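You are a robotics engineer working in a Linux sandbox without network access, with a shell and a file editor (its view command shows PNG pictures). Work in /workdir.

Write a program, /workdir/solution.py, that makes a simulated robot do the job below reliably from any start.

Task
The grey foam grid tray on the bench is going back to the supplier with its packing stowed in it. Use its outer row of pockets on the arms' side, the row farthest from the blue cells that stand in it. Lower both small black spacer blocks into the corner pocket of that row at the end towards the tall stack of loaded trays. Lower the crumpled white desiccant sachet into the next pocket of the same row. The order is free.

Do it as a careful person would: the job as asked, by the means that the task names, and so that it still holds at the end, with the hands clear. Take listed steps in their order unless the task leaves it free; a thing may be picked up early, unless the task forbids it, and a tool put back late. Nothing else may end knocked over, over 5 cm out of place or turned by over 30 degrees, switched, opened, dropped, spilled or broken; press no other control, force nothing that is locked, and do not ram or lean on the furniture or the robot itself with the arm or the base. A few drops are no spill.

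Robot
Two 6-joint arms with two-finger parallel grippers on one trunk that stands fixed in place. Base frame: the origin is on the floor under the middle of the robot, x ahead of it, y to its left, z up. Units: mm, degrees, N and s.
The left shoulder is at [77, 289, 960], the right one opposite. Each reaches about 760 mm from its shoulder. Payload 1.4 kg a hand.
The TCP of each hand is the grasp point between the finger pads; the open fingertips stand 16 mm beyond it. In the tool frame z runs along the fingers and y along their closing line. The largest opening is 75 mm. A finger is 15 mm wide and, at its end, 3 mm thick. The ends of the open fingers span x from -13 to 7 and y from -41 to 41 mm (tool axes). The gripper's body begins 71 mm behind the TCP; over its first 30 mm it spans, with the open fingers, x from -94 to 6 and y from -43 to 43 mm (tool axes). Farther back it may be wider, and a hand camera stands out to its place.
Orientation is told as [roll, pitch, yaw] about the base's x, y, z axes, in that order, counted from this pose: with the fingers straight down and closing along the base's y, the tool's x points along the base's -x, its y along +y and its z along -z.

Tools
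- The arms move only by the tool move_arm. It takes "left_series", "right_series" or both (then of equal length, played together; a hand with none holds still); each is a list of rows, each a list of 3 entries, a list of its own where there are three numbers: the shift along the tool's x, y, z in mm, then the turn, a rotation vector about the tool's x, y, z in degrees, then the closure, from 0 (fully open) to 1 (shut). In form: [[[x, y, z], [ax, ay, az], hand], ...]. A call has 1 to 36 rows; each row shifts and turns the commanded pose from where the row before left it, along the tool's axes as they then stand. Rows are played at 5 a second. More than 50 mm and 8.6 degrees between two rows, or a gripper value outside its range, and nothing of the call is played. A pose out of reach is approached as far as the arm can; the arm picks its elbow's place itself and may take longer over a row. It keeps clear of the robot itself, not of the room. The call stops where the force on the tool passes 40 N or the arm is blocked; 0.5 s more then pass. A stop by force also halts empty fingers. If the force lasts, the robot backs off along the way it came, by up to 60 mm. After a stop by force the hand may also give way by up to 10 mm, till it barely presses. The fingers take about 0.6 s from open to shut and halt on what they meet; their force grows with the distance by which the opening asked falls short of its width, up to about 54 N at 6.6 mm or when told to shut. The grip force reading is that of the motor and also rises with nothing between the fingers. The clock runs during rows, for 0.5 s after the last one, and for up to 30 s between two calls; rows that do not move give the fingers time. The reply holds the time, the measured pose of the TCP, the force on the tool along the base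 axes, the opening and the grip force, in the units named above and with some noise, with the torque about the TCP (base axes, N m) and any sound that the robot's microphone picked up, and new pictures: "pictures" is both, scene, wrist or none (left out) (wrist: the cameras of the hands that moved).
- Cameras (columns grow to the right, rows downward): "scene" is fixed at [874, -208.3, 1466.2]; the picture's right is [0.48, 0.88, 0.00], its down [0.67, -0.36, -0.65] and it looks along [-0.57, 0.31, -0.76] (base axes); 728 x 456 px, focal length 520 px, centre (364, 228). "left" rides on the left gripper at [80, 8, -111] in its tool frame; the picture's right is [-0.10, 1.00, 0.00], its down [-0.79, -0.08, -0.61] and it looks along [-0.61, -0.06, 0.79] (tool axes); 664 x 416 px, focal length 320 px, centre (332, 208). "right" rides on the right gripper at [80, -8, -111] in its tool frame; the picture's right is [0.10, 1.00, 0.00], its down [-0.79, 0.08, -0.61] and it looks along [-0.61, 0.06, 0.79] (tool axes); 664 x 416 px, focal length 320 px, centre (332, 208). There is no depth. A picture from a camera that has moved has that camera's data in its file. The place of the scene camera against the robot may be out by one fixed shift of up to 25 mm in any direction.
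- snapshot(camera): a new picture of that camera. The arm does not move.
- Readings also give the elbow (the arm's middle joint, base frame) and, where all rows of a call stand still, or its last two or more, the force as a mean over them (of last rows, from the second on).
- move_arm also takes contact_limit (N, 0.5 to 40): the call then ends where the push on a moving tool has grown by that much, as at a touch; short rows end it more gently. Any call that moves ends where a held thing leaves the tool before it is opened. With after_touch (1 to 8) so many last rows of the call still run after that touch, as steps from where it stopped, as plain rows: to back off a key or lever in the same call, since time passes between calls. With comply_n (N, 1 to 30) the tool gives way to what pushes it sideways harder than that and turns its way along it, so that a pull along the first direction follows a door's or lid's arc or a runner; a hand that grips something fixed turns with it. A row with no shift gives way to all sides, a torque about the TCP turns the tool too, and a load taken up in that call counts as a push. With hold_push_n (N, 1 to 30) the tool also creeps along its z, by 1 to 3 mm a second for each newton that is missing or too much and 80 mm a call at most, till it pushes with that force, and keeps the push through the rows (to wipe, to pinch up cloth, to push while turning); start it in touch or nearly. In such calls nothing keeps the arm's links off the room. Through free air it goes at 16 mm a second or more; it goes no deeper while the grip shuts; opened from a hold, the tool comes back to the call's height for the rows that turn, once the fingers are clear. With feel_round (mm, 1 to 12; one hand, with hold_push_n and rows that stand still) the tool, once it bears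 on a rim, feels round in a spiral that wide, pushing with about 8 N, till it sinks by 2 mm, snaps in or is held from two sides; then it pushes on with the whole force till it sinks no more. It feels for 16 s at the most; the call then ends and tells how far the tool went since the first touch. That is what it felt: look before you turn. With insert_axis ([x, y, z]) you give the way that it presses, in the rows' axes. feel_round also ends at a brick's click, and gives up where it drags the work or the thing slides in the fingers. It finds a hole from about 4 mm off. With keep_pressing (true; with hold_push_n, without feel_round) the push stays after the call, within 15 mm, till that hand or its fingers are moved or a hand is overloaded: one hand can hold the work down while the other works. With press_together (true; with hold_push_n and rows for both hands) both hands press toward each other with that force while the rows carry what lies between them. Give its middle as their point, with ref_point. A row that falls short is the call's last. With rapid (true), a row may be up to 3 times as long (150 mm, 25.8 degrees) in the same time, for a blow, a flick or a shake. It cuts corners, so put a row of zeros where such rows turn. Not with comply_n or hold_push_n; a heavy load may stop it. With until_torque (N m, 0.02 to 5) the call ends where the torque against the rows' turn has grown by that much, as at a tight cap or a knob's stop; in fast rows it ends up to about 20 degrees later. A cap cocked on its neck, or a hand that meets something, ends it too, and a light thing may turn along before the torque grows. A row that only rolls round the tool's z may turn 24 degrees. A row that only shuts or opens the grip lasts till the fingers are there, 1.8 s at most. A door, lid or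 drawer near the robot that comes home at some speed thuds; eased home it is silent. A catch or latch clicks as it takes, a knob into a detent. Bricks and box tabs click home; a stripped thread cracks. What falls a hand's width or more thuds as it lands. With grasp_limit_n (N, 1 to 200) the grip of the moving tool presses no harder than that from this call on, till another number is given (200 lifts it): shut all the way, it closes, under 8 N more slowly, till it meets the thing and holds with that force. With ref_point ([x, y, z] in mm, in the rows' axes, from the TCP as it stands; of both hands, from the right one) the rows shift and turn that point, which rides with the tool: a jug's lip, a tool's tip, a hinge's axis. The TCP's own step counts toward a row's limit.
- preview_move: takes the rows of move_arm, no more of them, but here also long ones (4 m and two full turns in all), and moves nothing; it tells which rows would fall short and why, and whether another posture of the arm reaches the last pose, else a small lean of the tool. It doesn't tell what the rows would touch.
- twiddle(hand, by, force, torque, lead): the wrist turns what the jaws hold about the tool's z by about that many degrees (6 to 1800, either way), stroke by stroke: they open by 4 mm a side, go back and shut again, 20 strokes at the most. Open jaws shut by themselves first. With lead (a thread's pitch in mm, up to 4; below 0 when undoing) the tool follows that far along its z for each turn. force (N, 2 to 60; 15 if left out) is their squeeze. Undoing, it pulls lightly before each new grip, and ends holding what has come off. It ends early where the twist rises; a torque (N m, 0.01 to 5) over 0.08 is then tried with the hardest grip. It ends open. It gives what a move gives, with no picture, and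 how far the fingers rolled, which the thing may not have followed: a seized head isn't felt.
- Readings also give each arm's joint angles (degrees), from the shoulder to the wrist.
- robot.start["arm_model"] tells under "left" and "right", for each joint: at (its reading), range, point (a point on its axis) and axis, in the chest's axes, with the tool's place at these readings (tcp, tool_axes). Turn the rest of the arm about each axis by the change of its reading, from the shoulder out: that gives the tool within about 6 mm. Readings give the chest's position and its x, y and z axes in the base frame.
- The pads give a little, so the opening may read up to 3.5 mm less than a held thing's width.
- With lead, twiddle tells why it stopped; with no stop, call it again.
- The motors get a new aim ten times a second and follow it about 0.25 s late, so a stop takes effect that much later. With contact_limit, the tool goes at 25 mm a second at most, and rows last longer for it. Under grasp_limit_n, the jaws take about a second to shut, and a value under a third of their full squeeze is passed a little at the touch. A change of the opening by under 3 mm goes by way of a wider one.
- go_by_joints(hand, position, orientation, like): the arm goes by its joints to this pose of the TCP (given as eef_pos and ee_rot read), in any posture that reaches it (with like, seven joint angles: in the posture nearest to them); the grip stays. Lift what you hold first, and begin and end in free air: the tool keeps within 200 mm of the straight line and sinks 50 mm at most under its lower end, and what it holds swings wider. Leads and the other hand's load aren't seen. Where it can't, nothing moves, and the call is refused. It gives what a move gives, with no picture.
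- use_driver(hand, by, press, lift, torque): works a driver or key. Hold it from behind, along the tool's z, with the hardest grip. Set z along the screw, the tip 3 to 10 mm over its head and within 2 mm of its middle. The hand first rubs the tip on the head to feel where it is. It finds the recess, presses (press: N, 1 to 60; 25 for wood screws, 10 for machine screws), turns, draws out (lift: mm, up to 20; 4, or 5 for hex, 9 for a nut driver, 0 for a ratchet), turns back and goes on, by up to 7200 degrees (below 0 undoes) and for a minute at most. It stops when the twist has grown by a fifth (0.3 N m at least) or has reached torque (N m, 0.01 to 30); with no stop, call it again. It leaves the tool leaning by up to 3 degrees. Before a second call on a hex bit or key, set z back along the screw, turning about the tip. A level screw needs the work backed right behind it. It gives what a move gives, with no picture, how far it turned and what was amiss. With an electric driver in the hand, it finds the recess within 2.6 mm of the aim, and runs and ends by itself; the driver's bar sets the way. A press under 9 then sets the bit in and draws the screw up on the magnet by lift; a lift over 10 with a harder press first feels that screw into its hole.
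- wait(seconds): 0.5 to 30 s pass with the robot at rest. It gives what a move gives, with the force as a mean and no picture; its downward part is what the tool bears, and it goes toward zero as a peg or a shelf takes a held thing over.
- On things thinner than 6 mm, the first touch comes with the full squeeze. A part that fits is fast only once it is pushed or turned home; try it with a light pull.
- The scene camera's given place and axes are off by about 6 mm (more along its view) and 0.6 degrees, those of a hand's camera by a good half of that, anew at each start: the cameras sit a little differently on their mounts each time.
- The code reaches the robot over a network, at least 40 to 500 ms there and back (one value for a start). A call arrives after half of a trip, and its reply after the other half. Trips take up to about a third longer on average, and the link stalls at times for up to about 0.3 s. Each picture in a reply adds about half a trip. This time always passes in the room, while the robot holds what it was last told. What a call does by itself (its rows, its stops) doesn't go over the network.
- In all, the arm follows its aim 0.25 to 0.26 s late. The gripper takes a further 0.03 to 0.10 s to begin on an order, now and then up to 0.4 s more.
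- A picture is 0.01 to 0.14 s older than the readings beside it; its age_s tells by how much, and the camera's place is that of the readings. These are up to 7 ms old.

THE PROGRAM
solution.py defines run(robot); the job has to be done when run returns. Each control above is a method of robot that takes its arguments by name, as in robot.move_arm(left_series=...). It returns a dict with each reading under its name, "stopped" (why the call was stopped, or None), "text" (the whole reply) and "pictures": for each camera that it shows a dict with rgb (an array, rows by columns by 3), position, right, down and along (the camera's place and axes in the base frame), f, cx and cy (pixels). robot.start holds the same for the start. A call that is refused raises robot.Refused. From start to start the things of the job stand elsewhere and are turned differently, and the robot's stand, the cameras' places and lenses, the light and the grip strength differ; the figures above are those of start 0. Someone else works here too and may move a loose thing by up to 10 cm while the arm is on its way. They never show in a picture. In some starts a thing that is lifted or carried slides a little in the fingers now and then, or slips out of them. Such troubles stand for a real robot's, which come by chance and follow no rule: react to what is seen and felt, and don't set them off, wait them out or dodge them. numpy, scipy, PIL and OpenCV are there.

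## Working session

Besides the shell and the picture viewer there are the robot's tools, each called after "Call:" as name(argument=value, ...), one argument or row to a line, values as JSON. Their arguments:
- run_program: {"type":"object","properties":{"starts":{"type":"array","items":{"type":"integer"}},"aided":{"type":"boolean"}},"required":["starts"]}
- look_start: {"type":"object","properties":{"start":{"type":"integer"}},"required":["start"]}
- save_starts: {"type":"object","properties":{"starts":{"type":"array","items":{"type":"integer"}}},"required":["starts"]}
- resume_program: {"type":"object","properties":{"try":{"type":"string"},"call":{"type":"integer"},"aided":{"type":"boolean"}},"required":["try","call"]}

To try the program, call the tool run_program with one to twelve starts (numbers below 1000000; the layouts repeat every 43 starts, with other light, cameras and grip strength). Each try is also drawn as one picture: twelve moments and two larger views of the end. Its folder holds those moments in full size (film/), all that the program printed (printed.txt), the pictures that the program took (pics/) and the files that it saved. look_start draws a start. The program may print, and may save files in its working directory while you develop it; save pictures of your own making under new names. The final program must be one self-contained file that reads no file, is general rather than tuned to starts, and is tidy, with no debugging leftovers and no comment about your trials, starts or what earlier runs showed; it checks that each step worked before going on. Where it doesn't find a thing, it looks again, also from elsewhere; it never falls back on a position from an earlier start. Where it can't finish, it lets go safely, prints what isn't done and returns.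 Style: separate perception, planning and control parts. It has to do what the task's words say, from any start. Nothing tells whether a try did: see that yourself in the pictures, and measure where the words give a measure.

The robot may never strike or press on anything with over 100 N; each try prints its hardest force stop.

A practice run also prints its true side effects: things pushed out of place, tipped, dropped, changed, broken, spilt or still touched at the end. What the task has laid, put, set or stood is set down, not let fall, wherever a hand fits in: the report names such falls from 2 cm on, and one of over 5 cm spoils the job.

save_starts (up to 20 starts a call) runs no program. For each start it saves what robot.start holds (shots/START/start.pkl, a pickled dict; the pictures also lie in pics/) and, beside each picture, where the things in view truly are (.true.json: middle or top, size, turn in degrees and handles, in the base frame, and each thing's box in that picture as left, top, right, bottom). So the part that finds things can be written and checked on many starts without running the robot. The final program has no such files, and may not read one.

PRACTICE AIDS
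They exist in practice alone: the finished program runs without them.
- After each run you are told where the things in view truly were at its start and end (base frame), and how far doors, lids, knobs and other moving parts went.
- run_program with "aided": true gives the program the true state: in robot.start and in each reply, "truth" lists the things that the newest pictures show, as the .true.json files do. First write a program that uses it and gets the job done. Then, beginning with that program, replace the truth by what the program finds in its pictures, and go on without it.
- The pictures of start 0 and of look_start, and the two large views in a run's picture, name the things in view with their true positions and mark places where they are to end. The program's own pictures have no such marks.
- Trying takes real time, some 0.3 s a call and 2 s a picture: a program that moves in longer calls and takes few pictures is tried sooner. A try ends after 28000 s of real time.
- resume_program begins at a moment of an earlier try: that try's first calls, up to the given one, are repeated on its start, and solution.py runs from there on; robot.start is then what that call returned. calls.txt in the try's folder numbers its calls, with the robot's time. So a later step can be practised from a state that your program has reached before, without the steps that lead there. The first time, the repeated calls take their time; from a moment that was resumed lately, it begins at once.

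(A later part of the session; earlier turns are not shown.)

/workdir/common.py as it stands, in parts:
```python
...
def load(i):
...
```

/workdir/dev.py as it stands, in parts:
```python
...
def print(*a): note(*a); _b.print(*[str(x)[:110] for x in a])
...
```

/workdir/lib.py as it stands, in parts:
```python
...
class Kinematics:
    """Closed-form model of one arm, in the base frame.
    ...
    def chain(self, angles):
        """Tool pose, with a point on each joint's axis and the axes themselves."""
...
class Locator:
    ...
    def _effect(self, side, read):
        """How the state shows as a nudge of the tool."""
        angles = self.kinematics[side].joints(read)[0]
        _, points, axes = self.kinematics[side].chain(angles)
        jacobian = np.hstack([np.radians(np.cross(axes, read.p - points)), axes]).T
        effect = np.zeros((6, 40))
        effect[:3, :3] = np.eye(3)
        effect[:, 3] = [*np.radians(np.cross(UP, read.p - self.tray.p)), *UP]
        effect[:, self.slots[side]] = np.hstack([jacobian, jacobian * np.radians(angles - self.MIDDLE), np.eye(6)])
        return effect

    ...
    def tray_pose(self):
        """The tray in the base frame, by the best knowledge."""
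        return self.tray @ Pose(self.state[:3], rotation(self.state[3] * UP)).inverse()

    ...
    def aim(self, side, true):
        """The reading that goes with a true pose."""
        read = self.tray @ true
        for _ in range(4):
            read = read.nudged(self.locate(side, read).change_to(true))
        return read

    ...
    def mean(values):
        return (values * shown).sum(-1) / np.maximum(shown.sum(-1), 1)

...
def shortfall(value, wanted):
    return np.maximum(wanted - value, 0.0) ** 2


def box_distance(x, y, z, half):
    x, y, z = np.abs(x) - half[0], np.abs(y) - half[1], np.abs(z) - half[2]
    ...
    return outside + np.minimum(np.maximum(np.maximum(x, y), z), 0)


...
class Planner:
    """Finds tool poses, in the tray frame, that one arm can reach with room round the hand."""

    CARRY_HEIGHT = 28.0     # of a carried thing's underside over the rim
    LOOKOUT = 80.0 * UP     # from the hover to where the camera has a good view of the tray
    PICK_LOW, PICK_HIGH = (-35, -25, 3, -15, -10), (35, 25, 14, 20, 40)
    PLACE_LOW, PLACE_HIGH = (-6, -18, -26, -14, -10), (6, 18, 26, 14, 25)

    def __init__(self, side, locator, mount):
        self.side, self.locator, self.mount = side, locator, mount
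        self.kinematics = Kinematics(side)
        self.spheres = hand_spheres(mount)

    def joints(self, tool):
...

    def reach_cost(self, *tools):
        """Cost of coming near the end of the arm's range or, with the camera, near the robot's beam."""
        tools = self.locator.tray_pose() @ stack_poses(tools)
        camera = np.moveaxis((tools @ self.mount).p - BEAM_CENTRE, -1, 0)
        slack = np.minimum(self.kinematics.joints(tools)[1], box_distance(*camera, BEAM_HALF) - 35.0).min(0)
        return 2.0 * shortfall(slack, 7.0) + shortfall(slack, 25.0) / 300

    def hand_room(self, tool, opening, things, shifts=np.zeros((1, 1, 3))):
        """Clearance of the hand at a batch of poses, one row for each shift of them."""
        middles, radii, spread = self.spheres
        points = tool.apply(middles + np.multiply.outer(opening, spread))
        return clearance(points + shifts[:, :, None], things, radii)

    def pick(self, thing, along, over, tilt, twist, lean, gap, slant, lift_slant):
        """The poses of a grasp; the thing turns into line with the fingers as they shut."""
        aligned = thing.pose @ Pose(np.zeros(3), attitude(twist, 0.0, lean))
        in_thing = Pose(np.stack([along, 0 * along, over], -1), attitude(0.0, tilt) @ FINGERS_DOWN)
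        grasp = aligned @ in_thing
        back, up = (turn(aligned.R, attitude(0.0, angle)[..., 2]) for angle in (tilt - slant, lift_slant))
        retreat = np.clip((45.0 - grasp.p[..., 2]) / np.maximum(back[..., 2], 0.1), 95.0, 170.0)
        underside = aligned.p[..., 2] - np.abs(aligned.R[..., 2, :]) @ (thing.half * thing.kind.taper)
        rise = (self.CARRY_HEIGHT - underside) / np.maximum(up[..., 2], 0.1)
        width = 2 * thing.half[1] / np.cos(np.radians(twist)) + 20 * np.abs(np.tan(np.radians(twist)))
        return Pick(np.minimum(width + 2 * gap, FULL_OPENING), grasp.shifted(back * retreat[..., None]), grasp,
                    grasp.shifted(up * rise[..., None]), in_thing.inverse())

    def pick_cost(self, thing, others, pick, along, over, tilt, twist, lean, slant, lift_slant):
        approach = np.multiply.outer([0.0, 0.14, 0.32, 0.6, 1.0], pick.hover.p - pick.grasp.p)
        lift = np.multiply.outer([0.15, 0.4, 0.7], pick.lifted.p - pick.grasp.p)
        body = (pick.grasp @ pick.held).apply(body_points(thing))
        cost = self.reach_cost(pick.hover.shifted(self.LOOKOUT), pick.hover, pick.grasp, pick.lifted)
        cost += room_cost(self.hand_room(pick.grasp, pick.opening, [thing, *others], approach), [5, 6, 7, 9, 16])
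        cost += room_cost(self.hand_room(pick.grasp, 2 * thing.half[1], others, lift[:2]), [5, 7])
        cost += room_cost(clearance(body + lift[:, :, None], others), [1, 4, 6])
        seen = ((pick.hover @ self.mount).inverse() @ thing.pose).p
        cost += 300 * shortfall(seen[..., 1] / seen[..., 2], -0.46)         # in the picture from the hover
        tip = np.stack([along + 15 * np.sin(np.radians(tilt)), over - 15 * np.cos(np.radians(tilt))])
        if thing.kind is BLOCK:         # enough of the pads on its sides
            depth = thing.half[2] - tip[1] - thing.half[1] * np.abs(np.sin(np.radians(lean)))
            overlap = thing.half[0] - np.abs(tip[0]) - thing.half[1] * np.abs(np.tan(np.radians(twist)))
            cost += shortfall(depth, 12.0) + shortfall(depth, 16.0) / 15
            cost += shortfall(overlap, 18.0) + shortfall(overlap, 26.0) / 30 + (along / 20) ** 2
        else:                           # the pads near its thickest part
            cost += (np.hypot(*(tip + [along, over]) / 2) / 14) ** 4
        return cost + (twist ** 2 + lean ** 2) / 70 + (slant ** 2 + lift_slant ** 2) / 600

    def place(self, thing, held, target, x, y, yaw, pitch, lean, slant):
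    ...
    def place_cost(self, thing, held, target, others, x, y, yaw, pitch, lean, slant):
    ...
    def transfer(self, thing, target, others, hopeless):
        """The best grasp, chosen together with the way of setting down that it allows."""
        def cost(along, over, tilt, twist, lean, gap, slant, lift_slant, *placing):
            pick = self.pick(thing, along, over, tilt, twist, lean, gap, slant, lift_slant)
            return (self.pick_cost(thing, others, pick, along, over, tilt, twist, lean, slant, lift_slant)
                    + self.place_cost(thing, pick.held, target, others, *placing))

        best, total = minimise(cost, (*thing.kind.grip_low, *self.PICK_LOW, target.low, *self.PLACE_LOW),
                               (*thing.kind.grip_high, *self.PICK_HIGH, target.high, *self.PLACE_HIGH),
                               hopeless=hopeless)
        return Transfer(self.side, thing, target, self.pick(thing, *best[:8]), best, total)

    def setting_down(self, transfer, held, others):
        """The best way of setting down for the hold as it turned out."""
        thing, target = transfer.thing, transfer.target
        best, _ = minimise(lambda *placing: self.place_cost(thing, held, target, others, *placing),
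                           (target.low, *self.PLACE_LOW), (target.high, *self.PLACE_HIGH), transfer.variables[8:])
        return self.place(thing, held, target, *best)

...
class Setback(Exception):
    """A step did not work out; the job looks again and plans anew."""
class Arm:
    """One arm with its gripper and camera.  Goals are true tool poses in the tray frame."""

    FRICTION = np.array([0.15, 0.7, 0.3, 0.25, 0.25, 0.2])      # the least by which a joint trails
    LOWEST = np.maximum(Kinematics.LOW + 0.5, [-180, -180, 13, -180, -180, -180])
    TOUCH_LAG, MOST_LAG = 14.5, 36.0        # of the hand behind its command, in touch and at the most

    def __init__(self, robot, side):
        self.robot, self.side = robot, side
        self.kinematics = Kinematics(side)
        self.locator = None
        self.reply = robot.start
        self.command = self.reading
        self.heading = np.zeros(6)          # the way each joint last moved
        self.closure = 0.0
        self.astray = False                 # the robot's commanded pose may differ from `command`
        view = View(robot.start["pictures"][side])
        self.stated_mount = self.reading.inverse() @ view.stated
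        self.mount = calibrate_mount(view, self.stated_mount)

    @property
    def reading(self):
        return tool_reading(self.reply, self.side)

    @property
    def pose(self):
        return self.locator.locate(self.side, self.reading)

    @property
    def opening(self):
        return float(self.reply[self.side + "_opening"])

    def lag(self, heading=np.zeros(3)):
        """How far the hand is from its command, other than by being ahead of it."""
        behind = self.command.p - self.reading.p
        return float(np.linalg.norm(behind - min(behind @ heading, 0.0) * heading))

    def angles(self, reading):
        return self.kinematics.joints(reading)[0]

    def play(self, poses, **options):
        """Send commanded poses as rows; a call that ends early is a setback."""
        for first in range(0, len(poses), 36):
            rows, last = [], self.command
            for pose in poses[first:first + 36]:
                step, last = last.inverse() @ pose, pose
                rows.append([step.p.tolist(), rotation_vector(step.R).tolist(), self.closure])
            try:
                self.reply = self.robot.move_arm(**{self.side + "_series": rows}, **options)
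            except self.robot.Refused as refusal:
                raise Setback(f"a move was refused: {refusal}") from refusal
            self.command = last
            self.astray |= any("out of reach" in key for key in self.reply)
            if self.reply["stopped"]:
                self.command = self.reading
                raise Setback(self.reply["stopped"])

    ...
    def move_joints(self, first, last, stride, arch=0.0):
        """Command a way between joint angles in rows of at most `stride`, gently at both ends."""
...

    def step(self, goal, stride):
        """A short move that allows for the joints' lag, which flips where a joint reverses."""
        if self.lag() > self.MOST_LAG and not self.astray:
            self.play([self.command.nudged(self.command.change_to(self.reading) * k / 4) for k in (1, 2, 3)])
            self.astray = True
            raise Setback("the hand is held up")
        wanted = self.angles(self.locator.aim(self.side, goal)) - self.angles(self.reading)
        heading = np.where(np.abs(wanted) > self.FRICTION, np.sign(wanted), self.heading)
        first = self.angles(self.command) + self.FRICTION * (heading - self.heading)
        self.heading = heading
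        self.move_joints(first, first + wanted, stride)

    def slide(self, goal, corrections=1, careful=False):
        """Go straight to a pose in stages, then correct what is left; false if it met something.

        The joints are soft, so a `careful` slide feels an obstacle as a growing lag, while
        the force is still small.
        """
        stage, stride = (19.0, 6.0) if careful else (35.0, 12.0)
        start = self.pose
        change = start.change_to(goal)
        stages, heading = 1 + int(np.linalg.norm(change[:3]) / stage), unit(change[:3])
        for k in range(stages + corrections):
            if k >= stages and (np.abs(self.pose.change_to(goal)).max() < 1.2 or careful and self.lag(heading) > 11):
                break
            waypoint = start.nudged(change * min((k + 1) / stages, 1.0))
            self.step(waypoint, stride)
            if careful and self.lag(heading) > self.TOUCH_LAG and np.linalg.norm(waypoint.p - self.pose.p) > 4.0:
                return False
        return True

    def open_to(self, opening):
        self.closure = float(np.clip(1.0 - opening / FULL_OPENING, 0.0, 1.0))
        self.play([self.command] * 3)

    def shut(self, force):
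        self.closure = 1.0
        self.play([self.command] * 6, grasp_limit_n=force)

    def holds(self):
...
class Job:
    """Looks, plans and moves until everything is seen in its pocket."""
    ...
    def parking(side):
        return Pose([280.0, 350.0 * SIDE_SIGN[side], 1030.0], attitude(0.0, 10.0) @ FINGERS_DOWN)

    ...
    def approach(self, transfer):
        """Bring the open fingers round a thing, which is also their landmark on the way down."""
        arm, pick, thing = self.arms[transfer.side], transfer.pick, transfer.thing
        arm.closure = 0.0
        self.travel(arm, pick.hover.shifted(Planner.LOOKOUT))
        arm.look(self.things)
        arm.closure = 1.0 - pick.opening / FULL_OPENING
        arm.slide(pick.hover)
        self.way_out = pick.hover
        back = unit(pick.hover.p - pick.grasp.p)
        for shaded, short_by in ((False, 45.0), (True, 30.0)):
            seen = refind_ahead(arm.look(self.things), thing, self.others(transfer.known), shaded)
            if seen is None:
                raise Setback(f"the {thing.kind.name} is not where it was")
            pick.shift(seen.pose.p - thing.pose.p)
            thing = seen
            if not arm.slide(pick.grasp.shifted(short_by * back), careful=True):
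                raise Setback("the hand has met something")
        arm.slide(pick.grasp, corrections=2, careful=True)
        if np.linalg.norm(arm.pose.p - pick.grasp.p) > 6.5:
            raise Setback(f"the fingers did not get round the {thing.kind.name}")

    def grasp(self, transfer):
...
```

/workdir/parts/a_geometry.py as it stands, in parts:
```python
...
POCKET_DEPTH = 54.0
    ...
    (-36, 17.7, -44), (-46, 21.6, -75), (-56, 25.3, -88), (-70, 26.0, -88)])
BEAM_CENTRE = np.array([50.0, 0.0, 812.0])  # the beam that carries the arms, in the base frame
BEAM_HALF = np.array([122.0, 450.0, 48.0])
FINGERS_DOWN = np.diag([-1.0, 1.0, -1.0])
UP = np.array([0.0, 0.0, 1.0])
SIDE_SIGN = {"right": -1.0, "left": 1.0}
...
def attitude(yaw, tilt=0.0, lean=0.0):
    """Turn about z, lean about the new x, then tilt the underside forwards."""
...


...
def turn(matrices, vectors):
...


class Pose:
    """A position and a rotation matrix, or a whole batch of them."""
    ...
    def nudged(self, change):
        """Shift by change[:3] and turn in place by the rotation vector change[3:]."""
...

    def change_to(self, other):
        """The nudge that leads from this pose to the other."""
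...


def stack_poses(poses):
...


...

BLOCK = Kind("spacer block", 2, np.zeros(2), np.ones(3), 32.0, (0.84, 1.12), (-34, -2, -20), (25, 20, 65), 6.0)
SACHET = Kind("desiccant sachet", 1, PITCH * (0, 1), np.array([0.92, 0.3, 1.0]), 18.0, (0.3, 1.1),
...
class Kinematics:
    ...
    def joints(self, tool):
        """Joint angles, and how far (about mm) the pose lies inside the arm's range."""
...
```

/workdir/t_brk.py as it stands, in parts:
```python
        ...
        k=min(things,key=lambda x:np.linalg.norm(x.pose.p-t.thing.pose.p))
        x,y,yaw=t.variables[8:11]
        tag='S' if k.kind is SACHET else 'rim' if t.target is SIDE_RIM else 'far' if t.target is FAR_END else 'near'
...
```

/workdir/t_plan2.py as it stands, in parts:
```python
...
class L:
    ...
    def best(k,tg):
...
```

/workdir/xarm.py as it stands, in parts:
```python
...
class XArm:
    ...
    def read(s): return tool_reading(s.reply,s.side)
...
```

```bash
cd /workdir; cat > t_fr.py <<'E'
from lib import *
import pickle,glob
np.set_printoptions(suppress=True,precision=2,linewidth=200)
rows=[]
for f in sorted(glob.glob('runs/01[46]*/log.pkl')):
    M=pickle.load(open(f,'rb'))['moves']
    for k,m in enumerate(M):
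        if 'goal' not in m or len(m['path'])<3 or k==0: continue
        K=Kinematics(m['side']); lag=np.linalg.norm(K.chain(m['read'])[0].p-K.chain(m['path'][-1])[0].p)
        if lag>22: continue
        rows.append(np.r_[m['path'][-1]-m['path'][0], m['path'][0]-m['before'][0], m['read']-m['before'][1], m['before'][1]-m['before'][0], m['read']-m['path'][-1]])
R=np.array(rows).reshape(-1,5,6); print(len(R))
for j in range(6):
    w,flip,d,l0,l1=R[:,:,j].T; e=d-w; s=np.sign(w)
    rev=np.abs(flip)>0.05; small=np.abs(w)<=Arm.FRICTION[j]
    out='j%d'%j
    for name,c in (('tiny',small),('fwd<1',~small&~rev&(np.abs(w)<1.2)),('fwd',~small&~rev&(np.abs(w)>=1.2)),('rev<1',~small&rev&(np.abs(w)<1.2)),('rev',~small&rev&(np.abs(w)>=1.2))):
        out+=' | %s n%d %.2f±%.2f'%(name,c.sum(),(e*s)[c].mean(),(e*s)[c].std())
    print(out)
    c=np.abs(w)>1.2
    print('     lag after + %.2f±%.2f  after - %.2f±%.2f'%(l1[c&(w>0)].mean(),l1[c&(w>0)].std(),l1[c&(w<0)].mean(),l1[c&(w<0)].std()))
    for nm,cc in (('fwd',c&~rev),('rev',c&rev)):
        A=np.c_[l0*s,np.ones(len(s)),s][cc]; b=(l1*s)[cc]; x=np.linalg.lstsq(A,b,rcond=None)[0]; print('     ',nm,'l1~l0',x,'res %.2f'%(b-A@x).std())
E
python t_fr.py
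```

```text
1861
j0 | tiny n993 -0.01±0.08 | fwd<1 n651 -0.01±0.11 | fwd n41 0.00±0.09 | rev<1 n168 0.04±0.12 | rev n8 -0.04±0.13
     lag after + -0.20±0.10  after - 0.22±0.08
      fwd l1~l0 [ 0.55 -0.1   0.02] res 0.08
      rev l1~l0 [ 0.15 -0.25 -0.04] res 0.06
j1 | tiny n411 -0.12±0.32 | fwd<1 n100 -0.12±0.35 | fwd n1124 -0.03±0.28 | rev<1 n39 -0.19±0.51 | rev n187 -0.11±0.45
     lag after + -0.63±0.37  after - 1.14±0.40
      fwd l1~l0 [ 0.72 -0.26  0.06] res 0.26
      rev l1~l0 [ 0.46 -1.16  0.21] res 0.35
j2 | tiny n220 -0.03±0.42 | fwd<1 n312 0.04±0.48 | fwd n899 -0.01±0.53 | rev<1 n205 0.13±0.53 | rev n225 0.01±0.72
     lag after + -0.38±0.69  after - 0.54±0.99
      fwd l1~l0 [ 0.85 -0.08  0.03] res 0.52
      rev l1~l0 [ 0.55 -0.51  0.02] res 0.62
j3 | tiny n166 -0.05±0.46 | fwd<1 n222 0.13±0.45 | fwd n1155 -0.02±0.47 | rev<1 n167 0.05±0.49 | rev n151 -0.22±0.58
     lag after + -0.30±0.78  after - 0.55±0.58
      fwd l1~l0 [ 0.75 -0.11  0.05] res 0.44
      rev l1~l0 [ 0.67 -0.67  0.05] res 0.53
j4 | tiny n1278 -0.05±0.15 | fwd<1 n336 0.01±0.22 | fwd n14 0.16±0.27 | rev<1 n217 0.09±0.23 | rev n16 -0.19±0.20
     lag after + -0.27±0.15  after - 0.49±0.32
      fwd l1~l0 [ 0.44 -0.13  0.02] res 0.23
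      rev l1~l0 [ 0.75 -0.63 -0.05] res 0.13
j5 | tiny n1007 -0.03±0.14 | fwd<1 n532 0.00±0.18 | fwd n57 0.01±0.22 | rev<1 n255 0.04±0.20 | rev n10 -0.15±0.32
     lag after + -0.27±0.20  after - 0.29±0.20
      fwd l1~l0 [ 0.34 -0.18 -0.01] res 0.17
      rev l1~l0 [ 0.12 -0.27  0.11] res 0.23
```

```bash
cd /workdir; python - <<'E'
s=open('parts/a_geometry.py').read()
s=s.replace('''BEAM_CENTRE = np.array([50.0, 0.0, 812.0])  # the beam that carries the arms, in the base frame
BEAM_HALF = np.array([122.0, 450.0, 48.0])
''','''BEAM = ((50.0, 0.0, 812.0), (122.0, 450.0, 48.0))           # carries the arms: middle and half size in the base frame
PARKED_ARM = ((145.0, 390.0, 1080.0), (155.0, 140.0, 220.0))    # the left one; the right one is its mirror image
PARKED_HAND = (233.0, 445.0, 1030.0)
''')
s=s.replace("np.ones(3), 32.0,","np.ones(3), 48.0,")
s+='''
    def jacobian(self, angles):
        """The nudge of the tool for each degree of each joint (columns)."""
        tool, points, axes = self.chain(angles)
        return np.hstack([np.radians(np.cross(axes, tool.p - points)), axes]).T
'''
open('parts/a_geometry.py','w').write(s)

s=open('parts/c_locator.py').read()
s=s.replace('''        _, points, axes = self.kinematics[side].chain(angles)
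        jacobian = np.hstack([np.radians(np.cross(axes, read.p - points)), axes]).T
''','''        jacobian = self.kinematics[side].jacobian(angles)
''')
open('parts/c_locator.py','w').write(s)

s=open('parts/f_planning.py').read()
a=s.index('    def reach_cost'); b=s.index('    def hand_room')
s=s[:a]+'''    def reach_cost(self, *tools):
        """Cost of coming near the end of the arm's range, the robot's beam or the other arm."""
        tools = self.locator.tray_pose() @ stack_poses(tools)
        slack = self.kinematics.joints(tools)[1]
        for part, radius in ((self.mount.p, 35.0), (Kinematics.WRIST_CENTRE, 55.0)):
            mirrored = (tools.p + turn(tools.R, part)) * [1.0, -SIDE_SIGN[self.side], 1.0]
            for middle, half in (BEAM, PARKED_ARM):
                slack = np.minimum(slack, box_distance(*np.moveaxis(mirrored - middle, -1, 0), half) - radius)
        return (2.0 * shortfall(slack, 7.0) + shortfall(slack, 25.0) / 300).max(0)

'''+s[b:]
s=s.replace("PICK_LOW, PICK_HIGH = (-35, -25, 3, -15, -10), (35, 25, 14, 20, 40)","PICK_LOW, PICK_HIGH = (-35, -25, 3, -15, -10, 0), (35, 25, 14, 20, 40, 0.6)")
s=s.replace("def pick(self, thing, along, over, tilt, twist, lean, gap, slant, lift_slant):","def pick(self, thing, along, over, tilt, twist, lean, gap, slant, lift_slant, drift):")
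s=s.replace('''        retreat = np.clip(''','''        up = up + np.multiply.outer(drift, [0.0, 1.0, 0.0])         # away from the bench's edge
        retreat = np.clip(''')
s=s.replace("def pick_cost(self, thing, others, pick, along, over, tilt, twist, lean, slant, lift_slant):","def pick_cost(self, thing, others, pick, along, over, tilt, twist, lean, gap, slant, lift_slant, drift):")
s=s.replace("lift = np.multiply.outer([0.15, 0.4, 0.7], pick.lifted.p - pick.grasp.p)","lift = np.multiply.outer([0.15, 0.35, 0.55, 0.75], pick.lifted.p - pick.grasp.p)")
s=s.replace("others, lift[:2]), [5, 7])","others, lift[:3]), [5, 7, 9])")
s=s.replace("others), [1, 4, 6])","others), [1, 4, 6, 8])")
s=s.replace('''        return cost + (twist ** 2 + lean ** 2) / 70 + (slant ** 2 + lift_slant ** 2) / 600
''','''        cost += 3.0 * (drift - 0.6 * (thing.pose.p[2] < -POCKET_DEPTH)) ** 2
        return cost + (twist ** 2 + lean ** 2) / 70 + (slant ** 2 + lift_slant ** 2) / 600
''')
a=s.index('        def cost(along'); b=s.index('        best, total = minimise')
s=s[:a]+'''        def cost(*variables):
            picking, placing = variables[:9], variables[9:]
            pick = self.pick(thing, *picking)
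            return (self.pick_cost(thing, others, pick, *picking)
                    + self.place_cost(thing, pick.held, target, others, *placing))

'''+s[b:]
s=s.replace("self.pick(thing, *best[:8]), best, total)","self.pick(thing, *best[:9]), best, total)")
s=s.replace("transfer.variables[8:]","transfer.variables[9:]")
open('parts/f_planning.py','w').write(s)

s=open('parts/g_control.py').read()
s=s.replace("FRICTION = np.array([0.15, 0.7, 0.3, 0.25, 0.25, 0.2])","FRICTION = np.array([0.15, 0.78, 0.3, 0.28, 0.25, 0.2])")
a=s.index('    def lag(self'); b=s.index('    def angles(')
s=s[:a]+'''    @property
    def lag(self):
        """How far the hand is held off its command, leaving aside that it sags."""
        return float(np.linalg.norm(np.maximum(self.reading.p - self.command.p, [-np.inf, -np.inf, 0.0])))

'''+s[b:]
s=s.replace('''            self.command = last
            self.astray |= any("out of reach" in key for key in self.reply)
            if self.reply["stopped"]:
                self.command = self.reading
                raise''','''            fell_short = any("out of reach" in key for key in self.reply)
            dropped = self.reply["stopped"] or fell_short and np.linalg.norm(last.p - self.reading.p) > 30
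            self.command = self.reading if dropped else last
            self.astray |= fell_short
            if self.reply["stopped"]:
                raise''')
a=s.index('    def step(self'); b=s.index('    def open_to')
s=s[:a]+'''    def step(self, goal, stride):
        """A short move that allows for the joints' lag, which flips where a joint reverses.

        A joint would not follow a slight reversal, so the others stand in for it.
        """
        if self.lag > self.MOST_LAG and not self.astray:
            self.play([self.command.nudged(self.command.change_to(self.reading) * k / 4) for k in (1, 2, 3)])
            self.astray = True
            raise Setback("the hand is held up")
        now = self.angles(self.reading)
        wanted = self.angles(self.locator.aim(self.side, goal)) - now
        effect = self.kinematics.jacobian(now) * np.array([1, 1, 1, 2, 2, 2])[:, None]
        stuck = (wanted * self.heading < 0) & (np.abs(wanted) < 1.2 * self.FRICTION)
        wanted = np.linalg.lstsq(effect * ~stuck, effect @ wanted, rcond=1e-6)[0]
        heading = np.where(np.abs(wanted) > self.FRICTION, np.sign(wanted), self.heading)
        first = self.angles(self.command) + self.FRICTION * (heading - self.heading)
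        self.heading = heading
        self.move_joints(first, first + wanted, stride)

    def slide(self, goal, corrections=1, careful=False):
        """Go straight to a pose in stages, then correct what is left; false if it met something.

        The joints are soft, so a `careful` slide feels an obstacle as a growing lag, while
        the force is still small.
        """
        stage, stride = (19.0, 6.0) if careful else (35.0, 12.0)
        start = self.pose
        change = start.change_to(goal)
        stages = 1 + int(np.linalg.norm(change[:3]) / stage)
        for k in range(stages + corrections):
            if k >= stages and (np.linalg.norm(self.pose.change_to(goal)) < 2.6 or careful and self.lag > 11):
                break
            waypoint = start.nudged(change * min((k + 1) / stages, 1.0))
            self.step(waypoint, stride)
            if careful and self.lag > self.TOUCH_LAG and np.linalg.norm(waypoint.p - self.pose.p) > 4.0:
                return False
        return True

'''+s[b:]
open('parts/g_control.py','w').write(s)

s=open('parts/h_job.py').read()
s=s.replace("return Pose([280.0, 350.0 * SIDE_SIGN[side], 1030.0], attitude(0.0, 10.0) @ FINGERS_DOWN)","return Pose(np.multiply(PARKED_HAND, [1, SIDE_SIGN[side], 1]), attitude(0.0, 10.0) @ FINGERS_DOWN)")
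s=s.replace("arm.slide(pick.grasp, corrections=2, careful=True)","arm.slide(pick.grasp, corrections=4, careful=True)")
open('parts/h_job.py','w').write(s)
E
sed -i 's/variables\[8:11\]/variables[9:12]/; s/v\[8:\]/v[9:]/' t_plan3.py t_brk.py
./build.sh dev; python - <<'E'
from lib import *
np.set_printoptions(suppress=True,precision=1,linewidth=200)
K=Kinematics('left'); a=K.joints(Job.parking('left')); print(a, K.chain(a[0])[1])
E
export OMP_NUM_THREADS=1; (python t_plan3.py 0 > v/p0.txt 2>&1 & python t_plan3.py 1 > v/p1.txt 2>&1; wait); cat v/p0.txt v/p1.txt | grep -v "^   " | cut -c1-80 | paste - - 
```

```text
(array([37.8, -8.7, 86.4, 94.4, -6.1, 37.4]), np.float64(6.197102135741659)) [[  60.   300.   960. ]
 [  75.8  312.3  960. ]
 [  44.1  287.7 1220.9]
 [ 238.8  438.7 1274.8]
 [ 246.8  445.  1201.5]
 [ 246.8  445.  1201.5]]
 0 [486.  35.] | S r 5 | far r 2 | near r 3 OK 6s 	 2 [519.  13.] | S r 5 | far r 8 | near r 12 OK 4s 
 4 [436. 114.] | S l 5 | far l 1 | near r 3 OK 4s 	 6 [536. 174.] | S l 5 | far l 4 | near l 10 OK 5s 
 8 [486. 217.] | S l 5 | far l 1 | near l 3 OK 3s 	10 [486.  64.] | S l 5 | far r 3 | near r 4 OK 6s 
12 [486. 159.] | S l 5 | far l 2 | near r 6 OK 6s 	14 [486. 136.] | S l 5 | far l 2 | near l 6 OK 4s 
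16 [536.  76.] | S l 5 | far r 7 | near r 20 OK 6s 	18 [486. 123.] | S l 5 | far l 1 | near r 3 OK 6s 
20 [567. -37.] | S r 5 | far r 6 | near r 24 OK 3s 	22 [535.  13.] | S r 5 | far r 4 | near r 5 OK 4s 
24 [456.  63.] | S l 5 | far l 2 | near r 3 OK 5s 	26 [595. -37.] | S r 7 | far r 5 | near r 5 OK 3s 
28 [534.  63.] | S l 5 | far r 6 | near r 9 OK 5s 	30 [553.  13.] | S r 5 | far l 5 | near r 5 OK 3s 
32 [486.  37.] | S l 5 | far r 2 | near r 4 OK 5s 	34 [556.  13.] | S r 5 | far r 7 | near r 6 OK 3s 
36 [486. 140.] | S l 5 | far l 4 | near r 10 OK 6s 	38 [536. 140.] | S l 5 | far l 2 | near r 7 OK 6s 
40 [536. 144.] | S l 5 | far l 5 | near r 8 OK 6s 	42 [486. 105.] | S l 5 | far l 5 | near r 5 OK 6s 
 1 [607. -37.] | S r 9 | far r 7 | near r 23 OK 3s 	 3 [581.  13.] | S r 21 | far l 8 | near r 8 OK 4s 
 5 [595.  13.] | S r 24 | far r 8 | near r 4 OK 3s 	 7 [511.  13.] | S r 5 | far r 3 | near r 3 OK 3s 
 9 [587.  13.] | S r 9 | far r 9 | near r 6 OK 4s 	11 [609.  63.] | S r 37 | far l 5 | near r 10 OK 4s 
13 [621.  13.] | S r 37 | rim r 2 | far l 9 | near r 22 OK 7s 	15 [486. 135.] | S l 5 | far l 3 | near l 5 OK 4s 
17 [436. 121.] | S l 5 | far l 1 | near r 2 OK 4s 	19 [486. 162.] | S l 5 | far l 2 | near l 4 OK 6s 
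21 [436. 125.] | S l 5 | far l 1 | near l 2 OK 5s 	23 [536. 100.] | S l 5 | far l 6 | near r 4 OK 4s 
25 [436. 239.] | S l 4 | far l 2 | near l 3 OK 4s 	27 [607. -37.] | S r 21 | far r 8 | near r 6 OK 3s 
29 [436. 108.] | S l 5 | far l 2 | near r 4 OK 5s 	31 [536. 144.] | S l 5 | far l 2 | near l 5 OK 6s 
33 [536.  51.] | S r 5 | far l 3 | near r 6 OK 6s 	35 [436. 101.] | S l 5 | far l 2 | near r 2 OK 5s 
37 [436. 104.] | S l 5 | far l 2 | near r 4 OK 5s 	39 [536. 146.] | S l 5 | far l 2 | near l 6 OK 6s 
41 [486. 174.] | S l 5 | far l 1 | near l 5 OK 5s 	
```

```bash
cd /workdir && ls && wc -l parts/*.py && cat build.sh && cat dev.py
```

```text
build.sh
common.py
dev.py
err.pkl
feas.py
feas.txt
fit0.pkl
fit0.py
fit1.pkl
fit1.py
fit2.pkl
fit2.py
kin0.py
lib.py
lv.py
ov.py
ov2.py
parts
parts_old4
pics
runs
sb.py
sh2.py
sh3.py
sheet.py
shots
solution.py
st.py
start0
t_ba.py
t_blk.py
t_blk2.py
t_brk.py
t_dbg.py
t_err.py
t_err2.py
t_fing.py
t_fr.py
t_hand.py
t_lag.py
t_lag2.py
t_lay.py
t_ov.py
t_plan.py
t_plan2.py
t_plan3.py
t_reg.py
t_sa.py
t_sep.py
t_shrink.py
t_stack.py
tab.py
v
views.pkl
x1.py
x2.py
x3.py
x4.py
xarm.py
xbase.py
  239 parts/a_geometry.py
  334 parts/b_vision.py
   83 parts/c_locator.py
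  244 parts/d_things.py
  329 parts/f_planning.py
  166 parts/g_control.py
  295 parts/h_job.py
 1690 total
#!/bin/sh
cd /workdir; cat parts/[a-z]_*.py > lib.py
if [ "$1" = dev ]; then cat lib.py dev.py > solution.py; fi
if [ "$1" = final ]; then cp lib.py solution.py; fi


# ---------------- development hooks ----------------
import pickle as _pickle, time as _time, traceback as _tb, builtins as _b
np.set_printoptions(suppress=True, linewidth=200, precision=1)
LOG = dict(moves=[], looks=[], fits=[])
_lines = []
def note(*a): _lines.append(' '.join(str(x) for x in a))
def print(*a): note(*a); _b.print(*[str(x)[:110] for x in a])
def _wrap(cls, name, after):
    old = getattr(cls, name) if isinstance(cls, type) else globals()[name]
    def new(*a, **k):
        t = _time.process_time(); r = old(*a, **k); after(r, a, k, _time.process_time() - t); return r
    setattr(cls, name, new) if isinstance(cls, type) else globals().__setitem__(name, new)
def _yaw(p): return np.degrees(np.arctan2(p.R[1, 0], p.R[0, 0]))
def _th(t): return t and '%s %s yaw %.0f up %.1f half %s q %.2f' % (t.kind.name[:6], t.pose.p, _yaw(t.pose), t.pose.R[2, 2], t.half[1:], t.quality)
_play = Arm.play
def play(s, poses, **o):
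    before = (s.angles(s.command), s.angles(s.reading))
    try: _play(s, poses, **o)
    except Setback as e:
        note('      STOP', e, 'F', s.reply[s.side + '_ft_force'], 'op', s.opening, 'at', s.pose.p if s.locator else ''); raise
    finally:
        LOG['moves'].append(dict(side=s.side, before=before, path=[s.angles(p) for p in poses], read=s.angles(s.reading), F=s.reply[s.side + '_ft_force'], op=s.opening, t=s.reply['time'], o=o))
        snd = [(k, v) for k, v in s.reply.items() if 'sound' in k or 'heard' in k]
        if snd: note('      SOUND', snd)
Arm.play = play
_wrap(Arm, 'slide', lambda r, a, k, t: note('   slide', a[0].side[0], '' if r else 'MET', 'to', a[1].p, 'miss', a[1].change_to(a[0].pose), 'lag', a[0].reading.p - a[0].command.p, 'F', np.array(a[0].reply[a[0].side + '_ft_force']), 'op', a[0].opening, 't', a[0].reply['time']))
_wrap(Arm, 'travel', lambda r, a, k, t: note('   travel', a[0].side[0], 'to', a[0].pose.p if a[0].locator else '', 'arch', a[2:3], 'miss', a[1].change_to(a[0].reading)[:3], 'op', a[0].opening, 't', a[0].reply['time']))
_wrap(Arm, 'step', lambda r, a, k, t: LOG['moves'][-1].update(miss=a[1].change_to(a[0].pose), goal=a[1].p))
_wrap(Arm, 'take_stock', lambda r, a, k, t: note('   STOCK', a[0].side))
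_wrap(Arm, 'shut', lambda r, a, k, t: note('   shut', a[0].opening, a[0].reply[a[0].side + '_gripper_force']))
_wrap(Arm, 'open_to', lambda r, a, k, t: note('   open', a[1], a[0].opening))
_fix = Locator.fix
def fix(s, side, read, view, mount, guess=None):
    b = s.locate(side, read); ok = _fix(s, side, read, view, mount, guess)
    note('   fix', side[0], ok, b.change_to(s.locate(side, read))); return ok
Locator.fix = fix
_view = View.__init__
def vinit(s, picture, pose=None):
    _view(s, picture, pose); s.picture = picture
View.__init__ = vinit
def _keep(v, **d):
    v.index = len(LOG['looks'])
    LOG['looks'].append(dict(pic=v.picture, pose=(v.pose.p, v.pose.R), fits=[], **d))
    note('   look', v.index, d['side'])
_wrap(Arm, 'look', lambda v, a, k, t: _keep(v, side=a[0].side, mount=(a[0].mount.p, a[0].mount.R), opening=a[0].opening, t=a[0].reply['time']))
_wrap(Job, 'overview', lambda v, a, k, t: _keep(v, side='scene', blind=v.blind > 0))
def _fit(v, ts, tag):
    if hasattr(v, 'index'): LOG['looks'][v.index]['fits'] += [(tag, t.kind.name, t.pose.p, t.pose.R, t.half, t.quality) for t in ts]
def _refound(tag):
    def after(r, a, k, t):
        note('  ', tag, _th(r) if r else 'NONE ' + _th(a[1]), 'moved', r and r.pose.p - a[1].pose.p); _fit(a[0], [r or a[1].at(a[1].pose)], tag)
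        LOG['fits'].append((tag, getattr(a[0], 'index', None), bool(r), [(t.kind.name, t.pose.p, t.pose.R, t.half) for t in [a[1], *a[2]]]))
    return after
_wrap(None, 'refind', _refound('refind'))
_wrap(None, 'refind_ahead', _refound('close'))
def _inhand(r, a, k, t):
    note('   in hand', a[1].pose.change_to(r.pose), 'q %.2f' % r.quality); _fit(a[0], [r.at(a[0].pose @ a[2].inverse() @ r.pose, r.quality)], 'hand')
_wrap(None, 'refind_in_hand', _inhand)
def _found(r, a, k, t):
    if a[3][0] - a[2][0] > 100: note('   found', [_th(x) for x in r], '%.1fs' % t); _fit(a[0], r, 'found')
_wrap(None, 'find_things', _found)
_wrap(None, 'next_transfer', lambda r, a, k, t: note('PLAN', r and (r.side, _th(r.thing), round(r.cost, 1), r.target.floor), r.variables.round() if r else '', '%.1fs' % t))
_wrap(None, 'find_tray', lambda r, a, k, t: note('TRAY', len(a[0]), r and r.p))
_wrap(Planner, 'setting_down', lambda r, a, k, t: note('   place', r.rest.p, rotation_vector(r.rest.R)))
_run = run
def run(robot):
    try: _run(robot)
    except Exception: _b.print(_tb.format_exc())
    print('cpu %.0f' % _time.process_time(), 'looks', len(LOG['looks']))
    _pickle.dump(LOG, open('log.pkl', 'wb')); open('log.txt', 'w').write('\n'.join(_lines) + '\n')
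```

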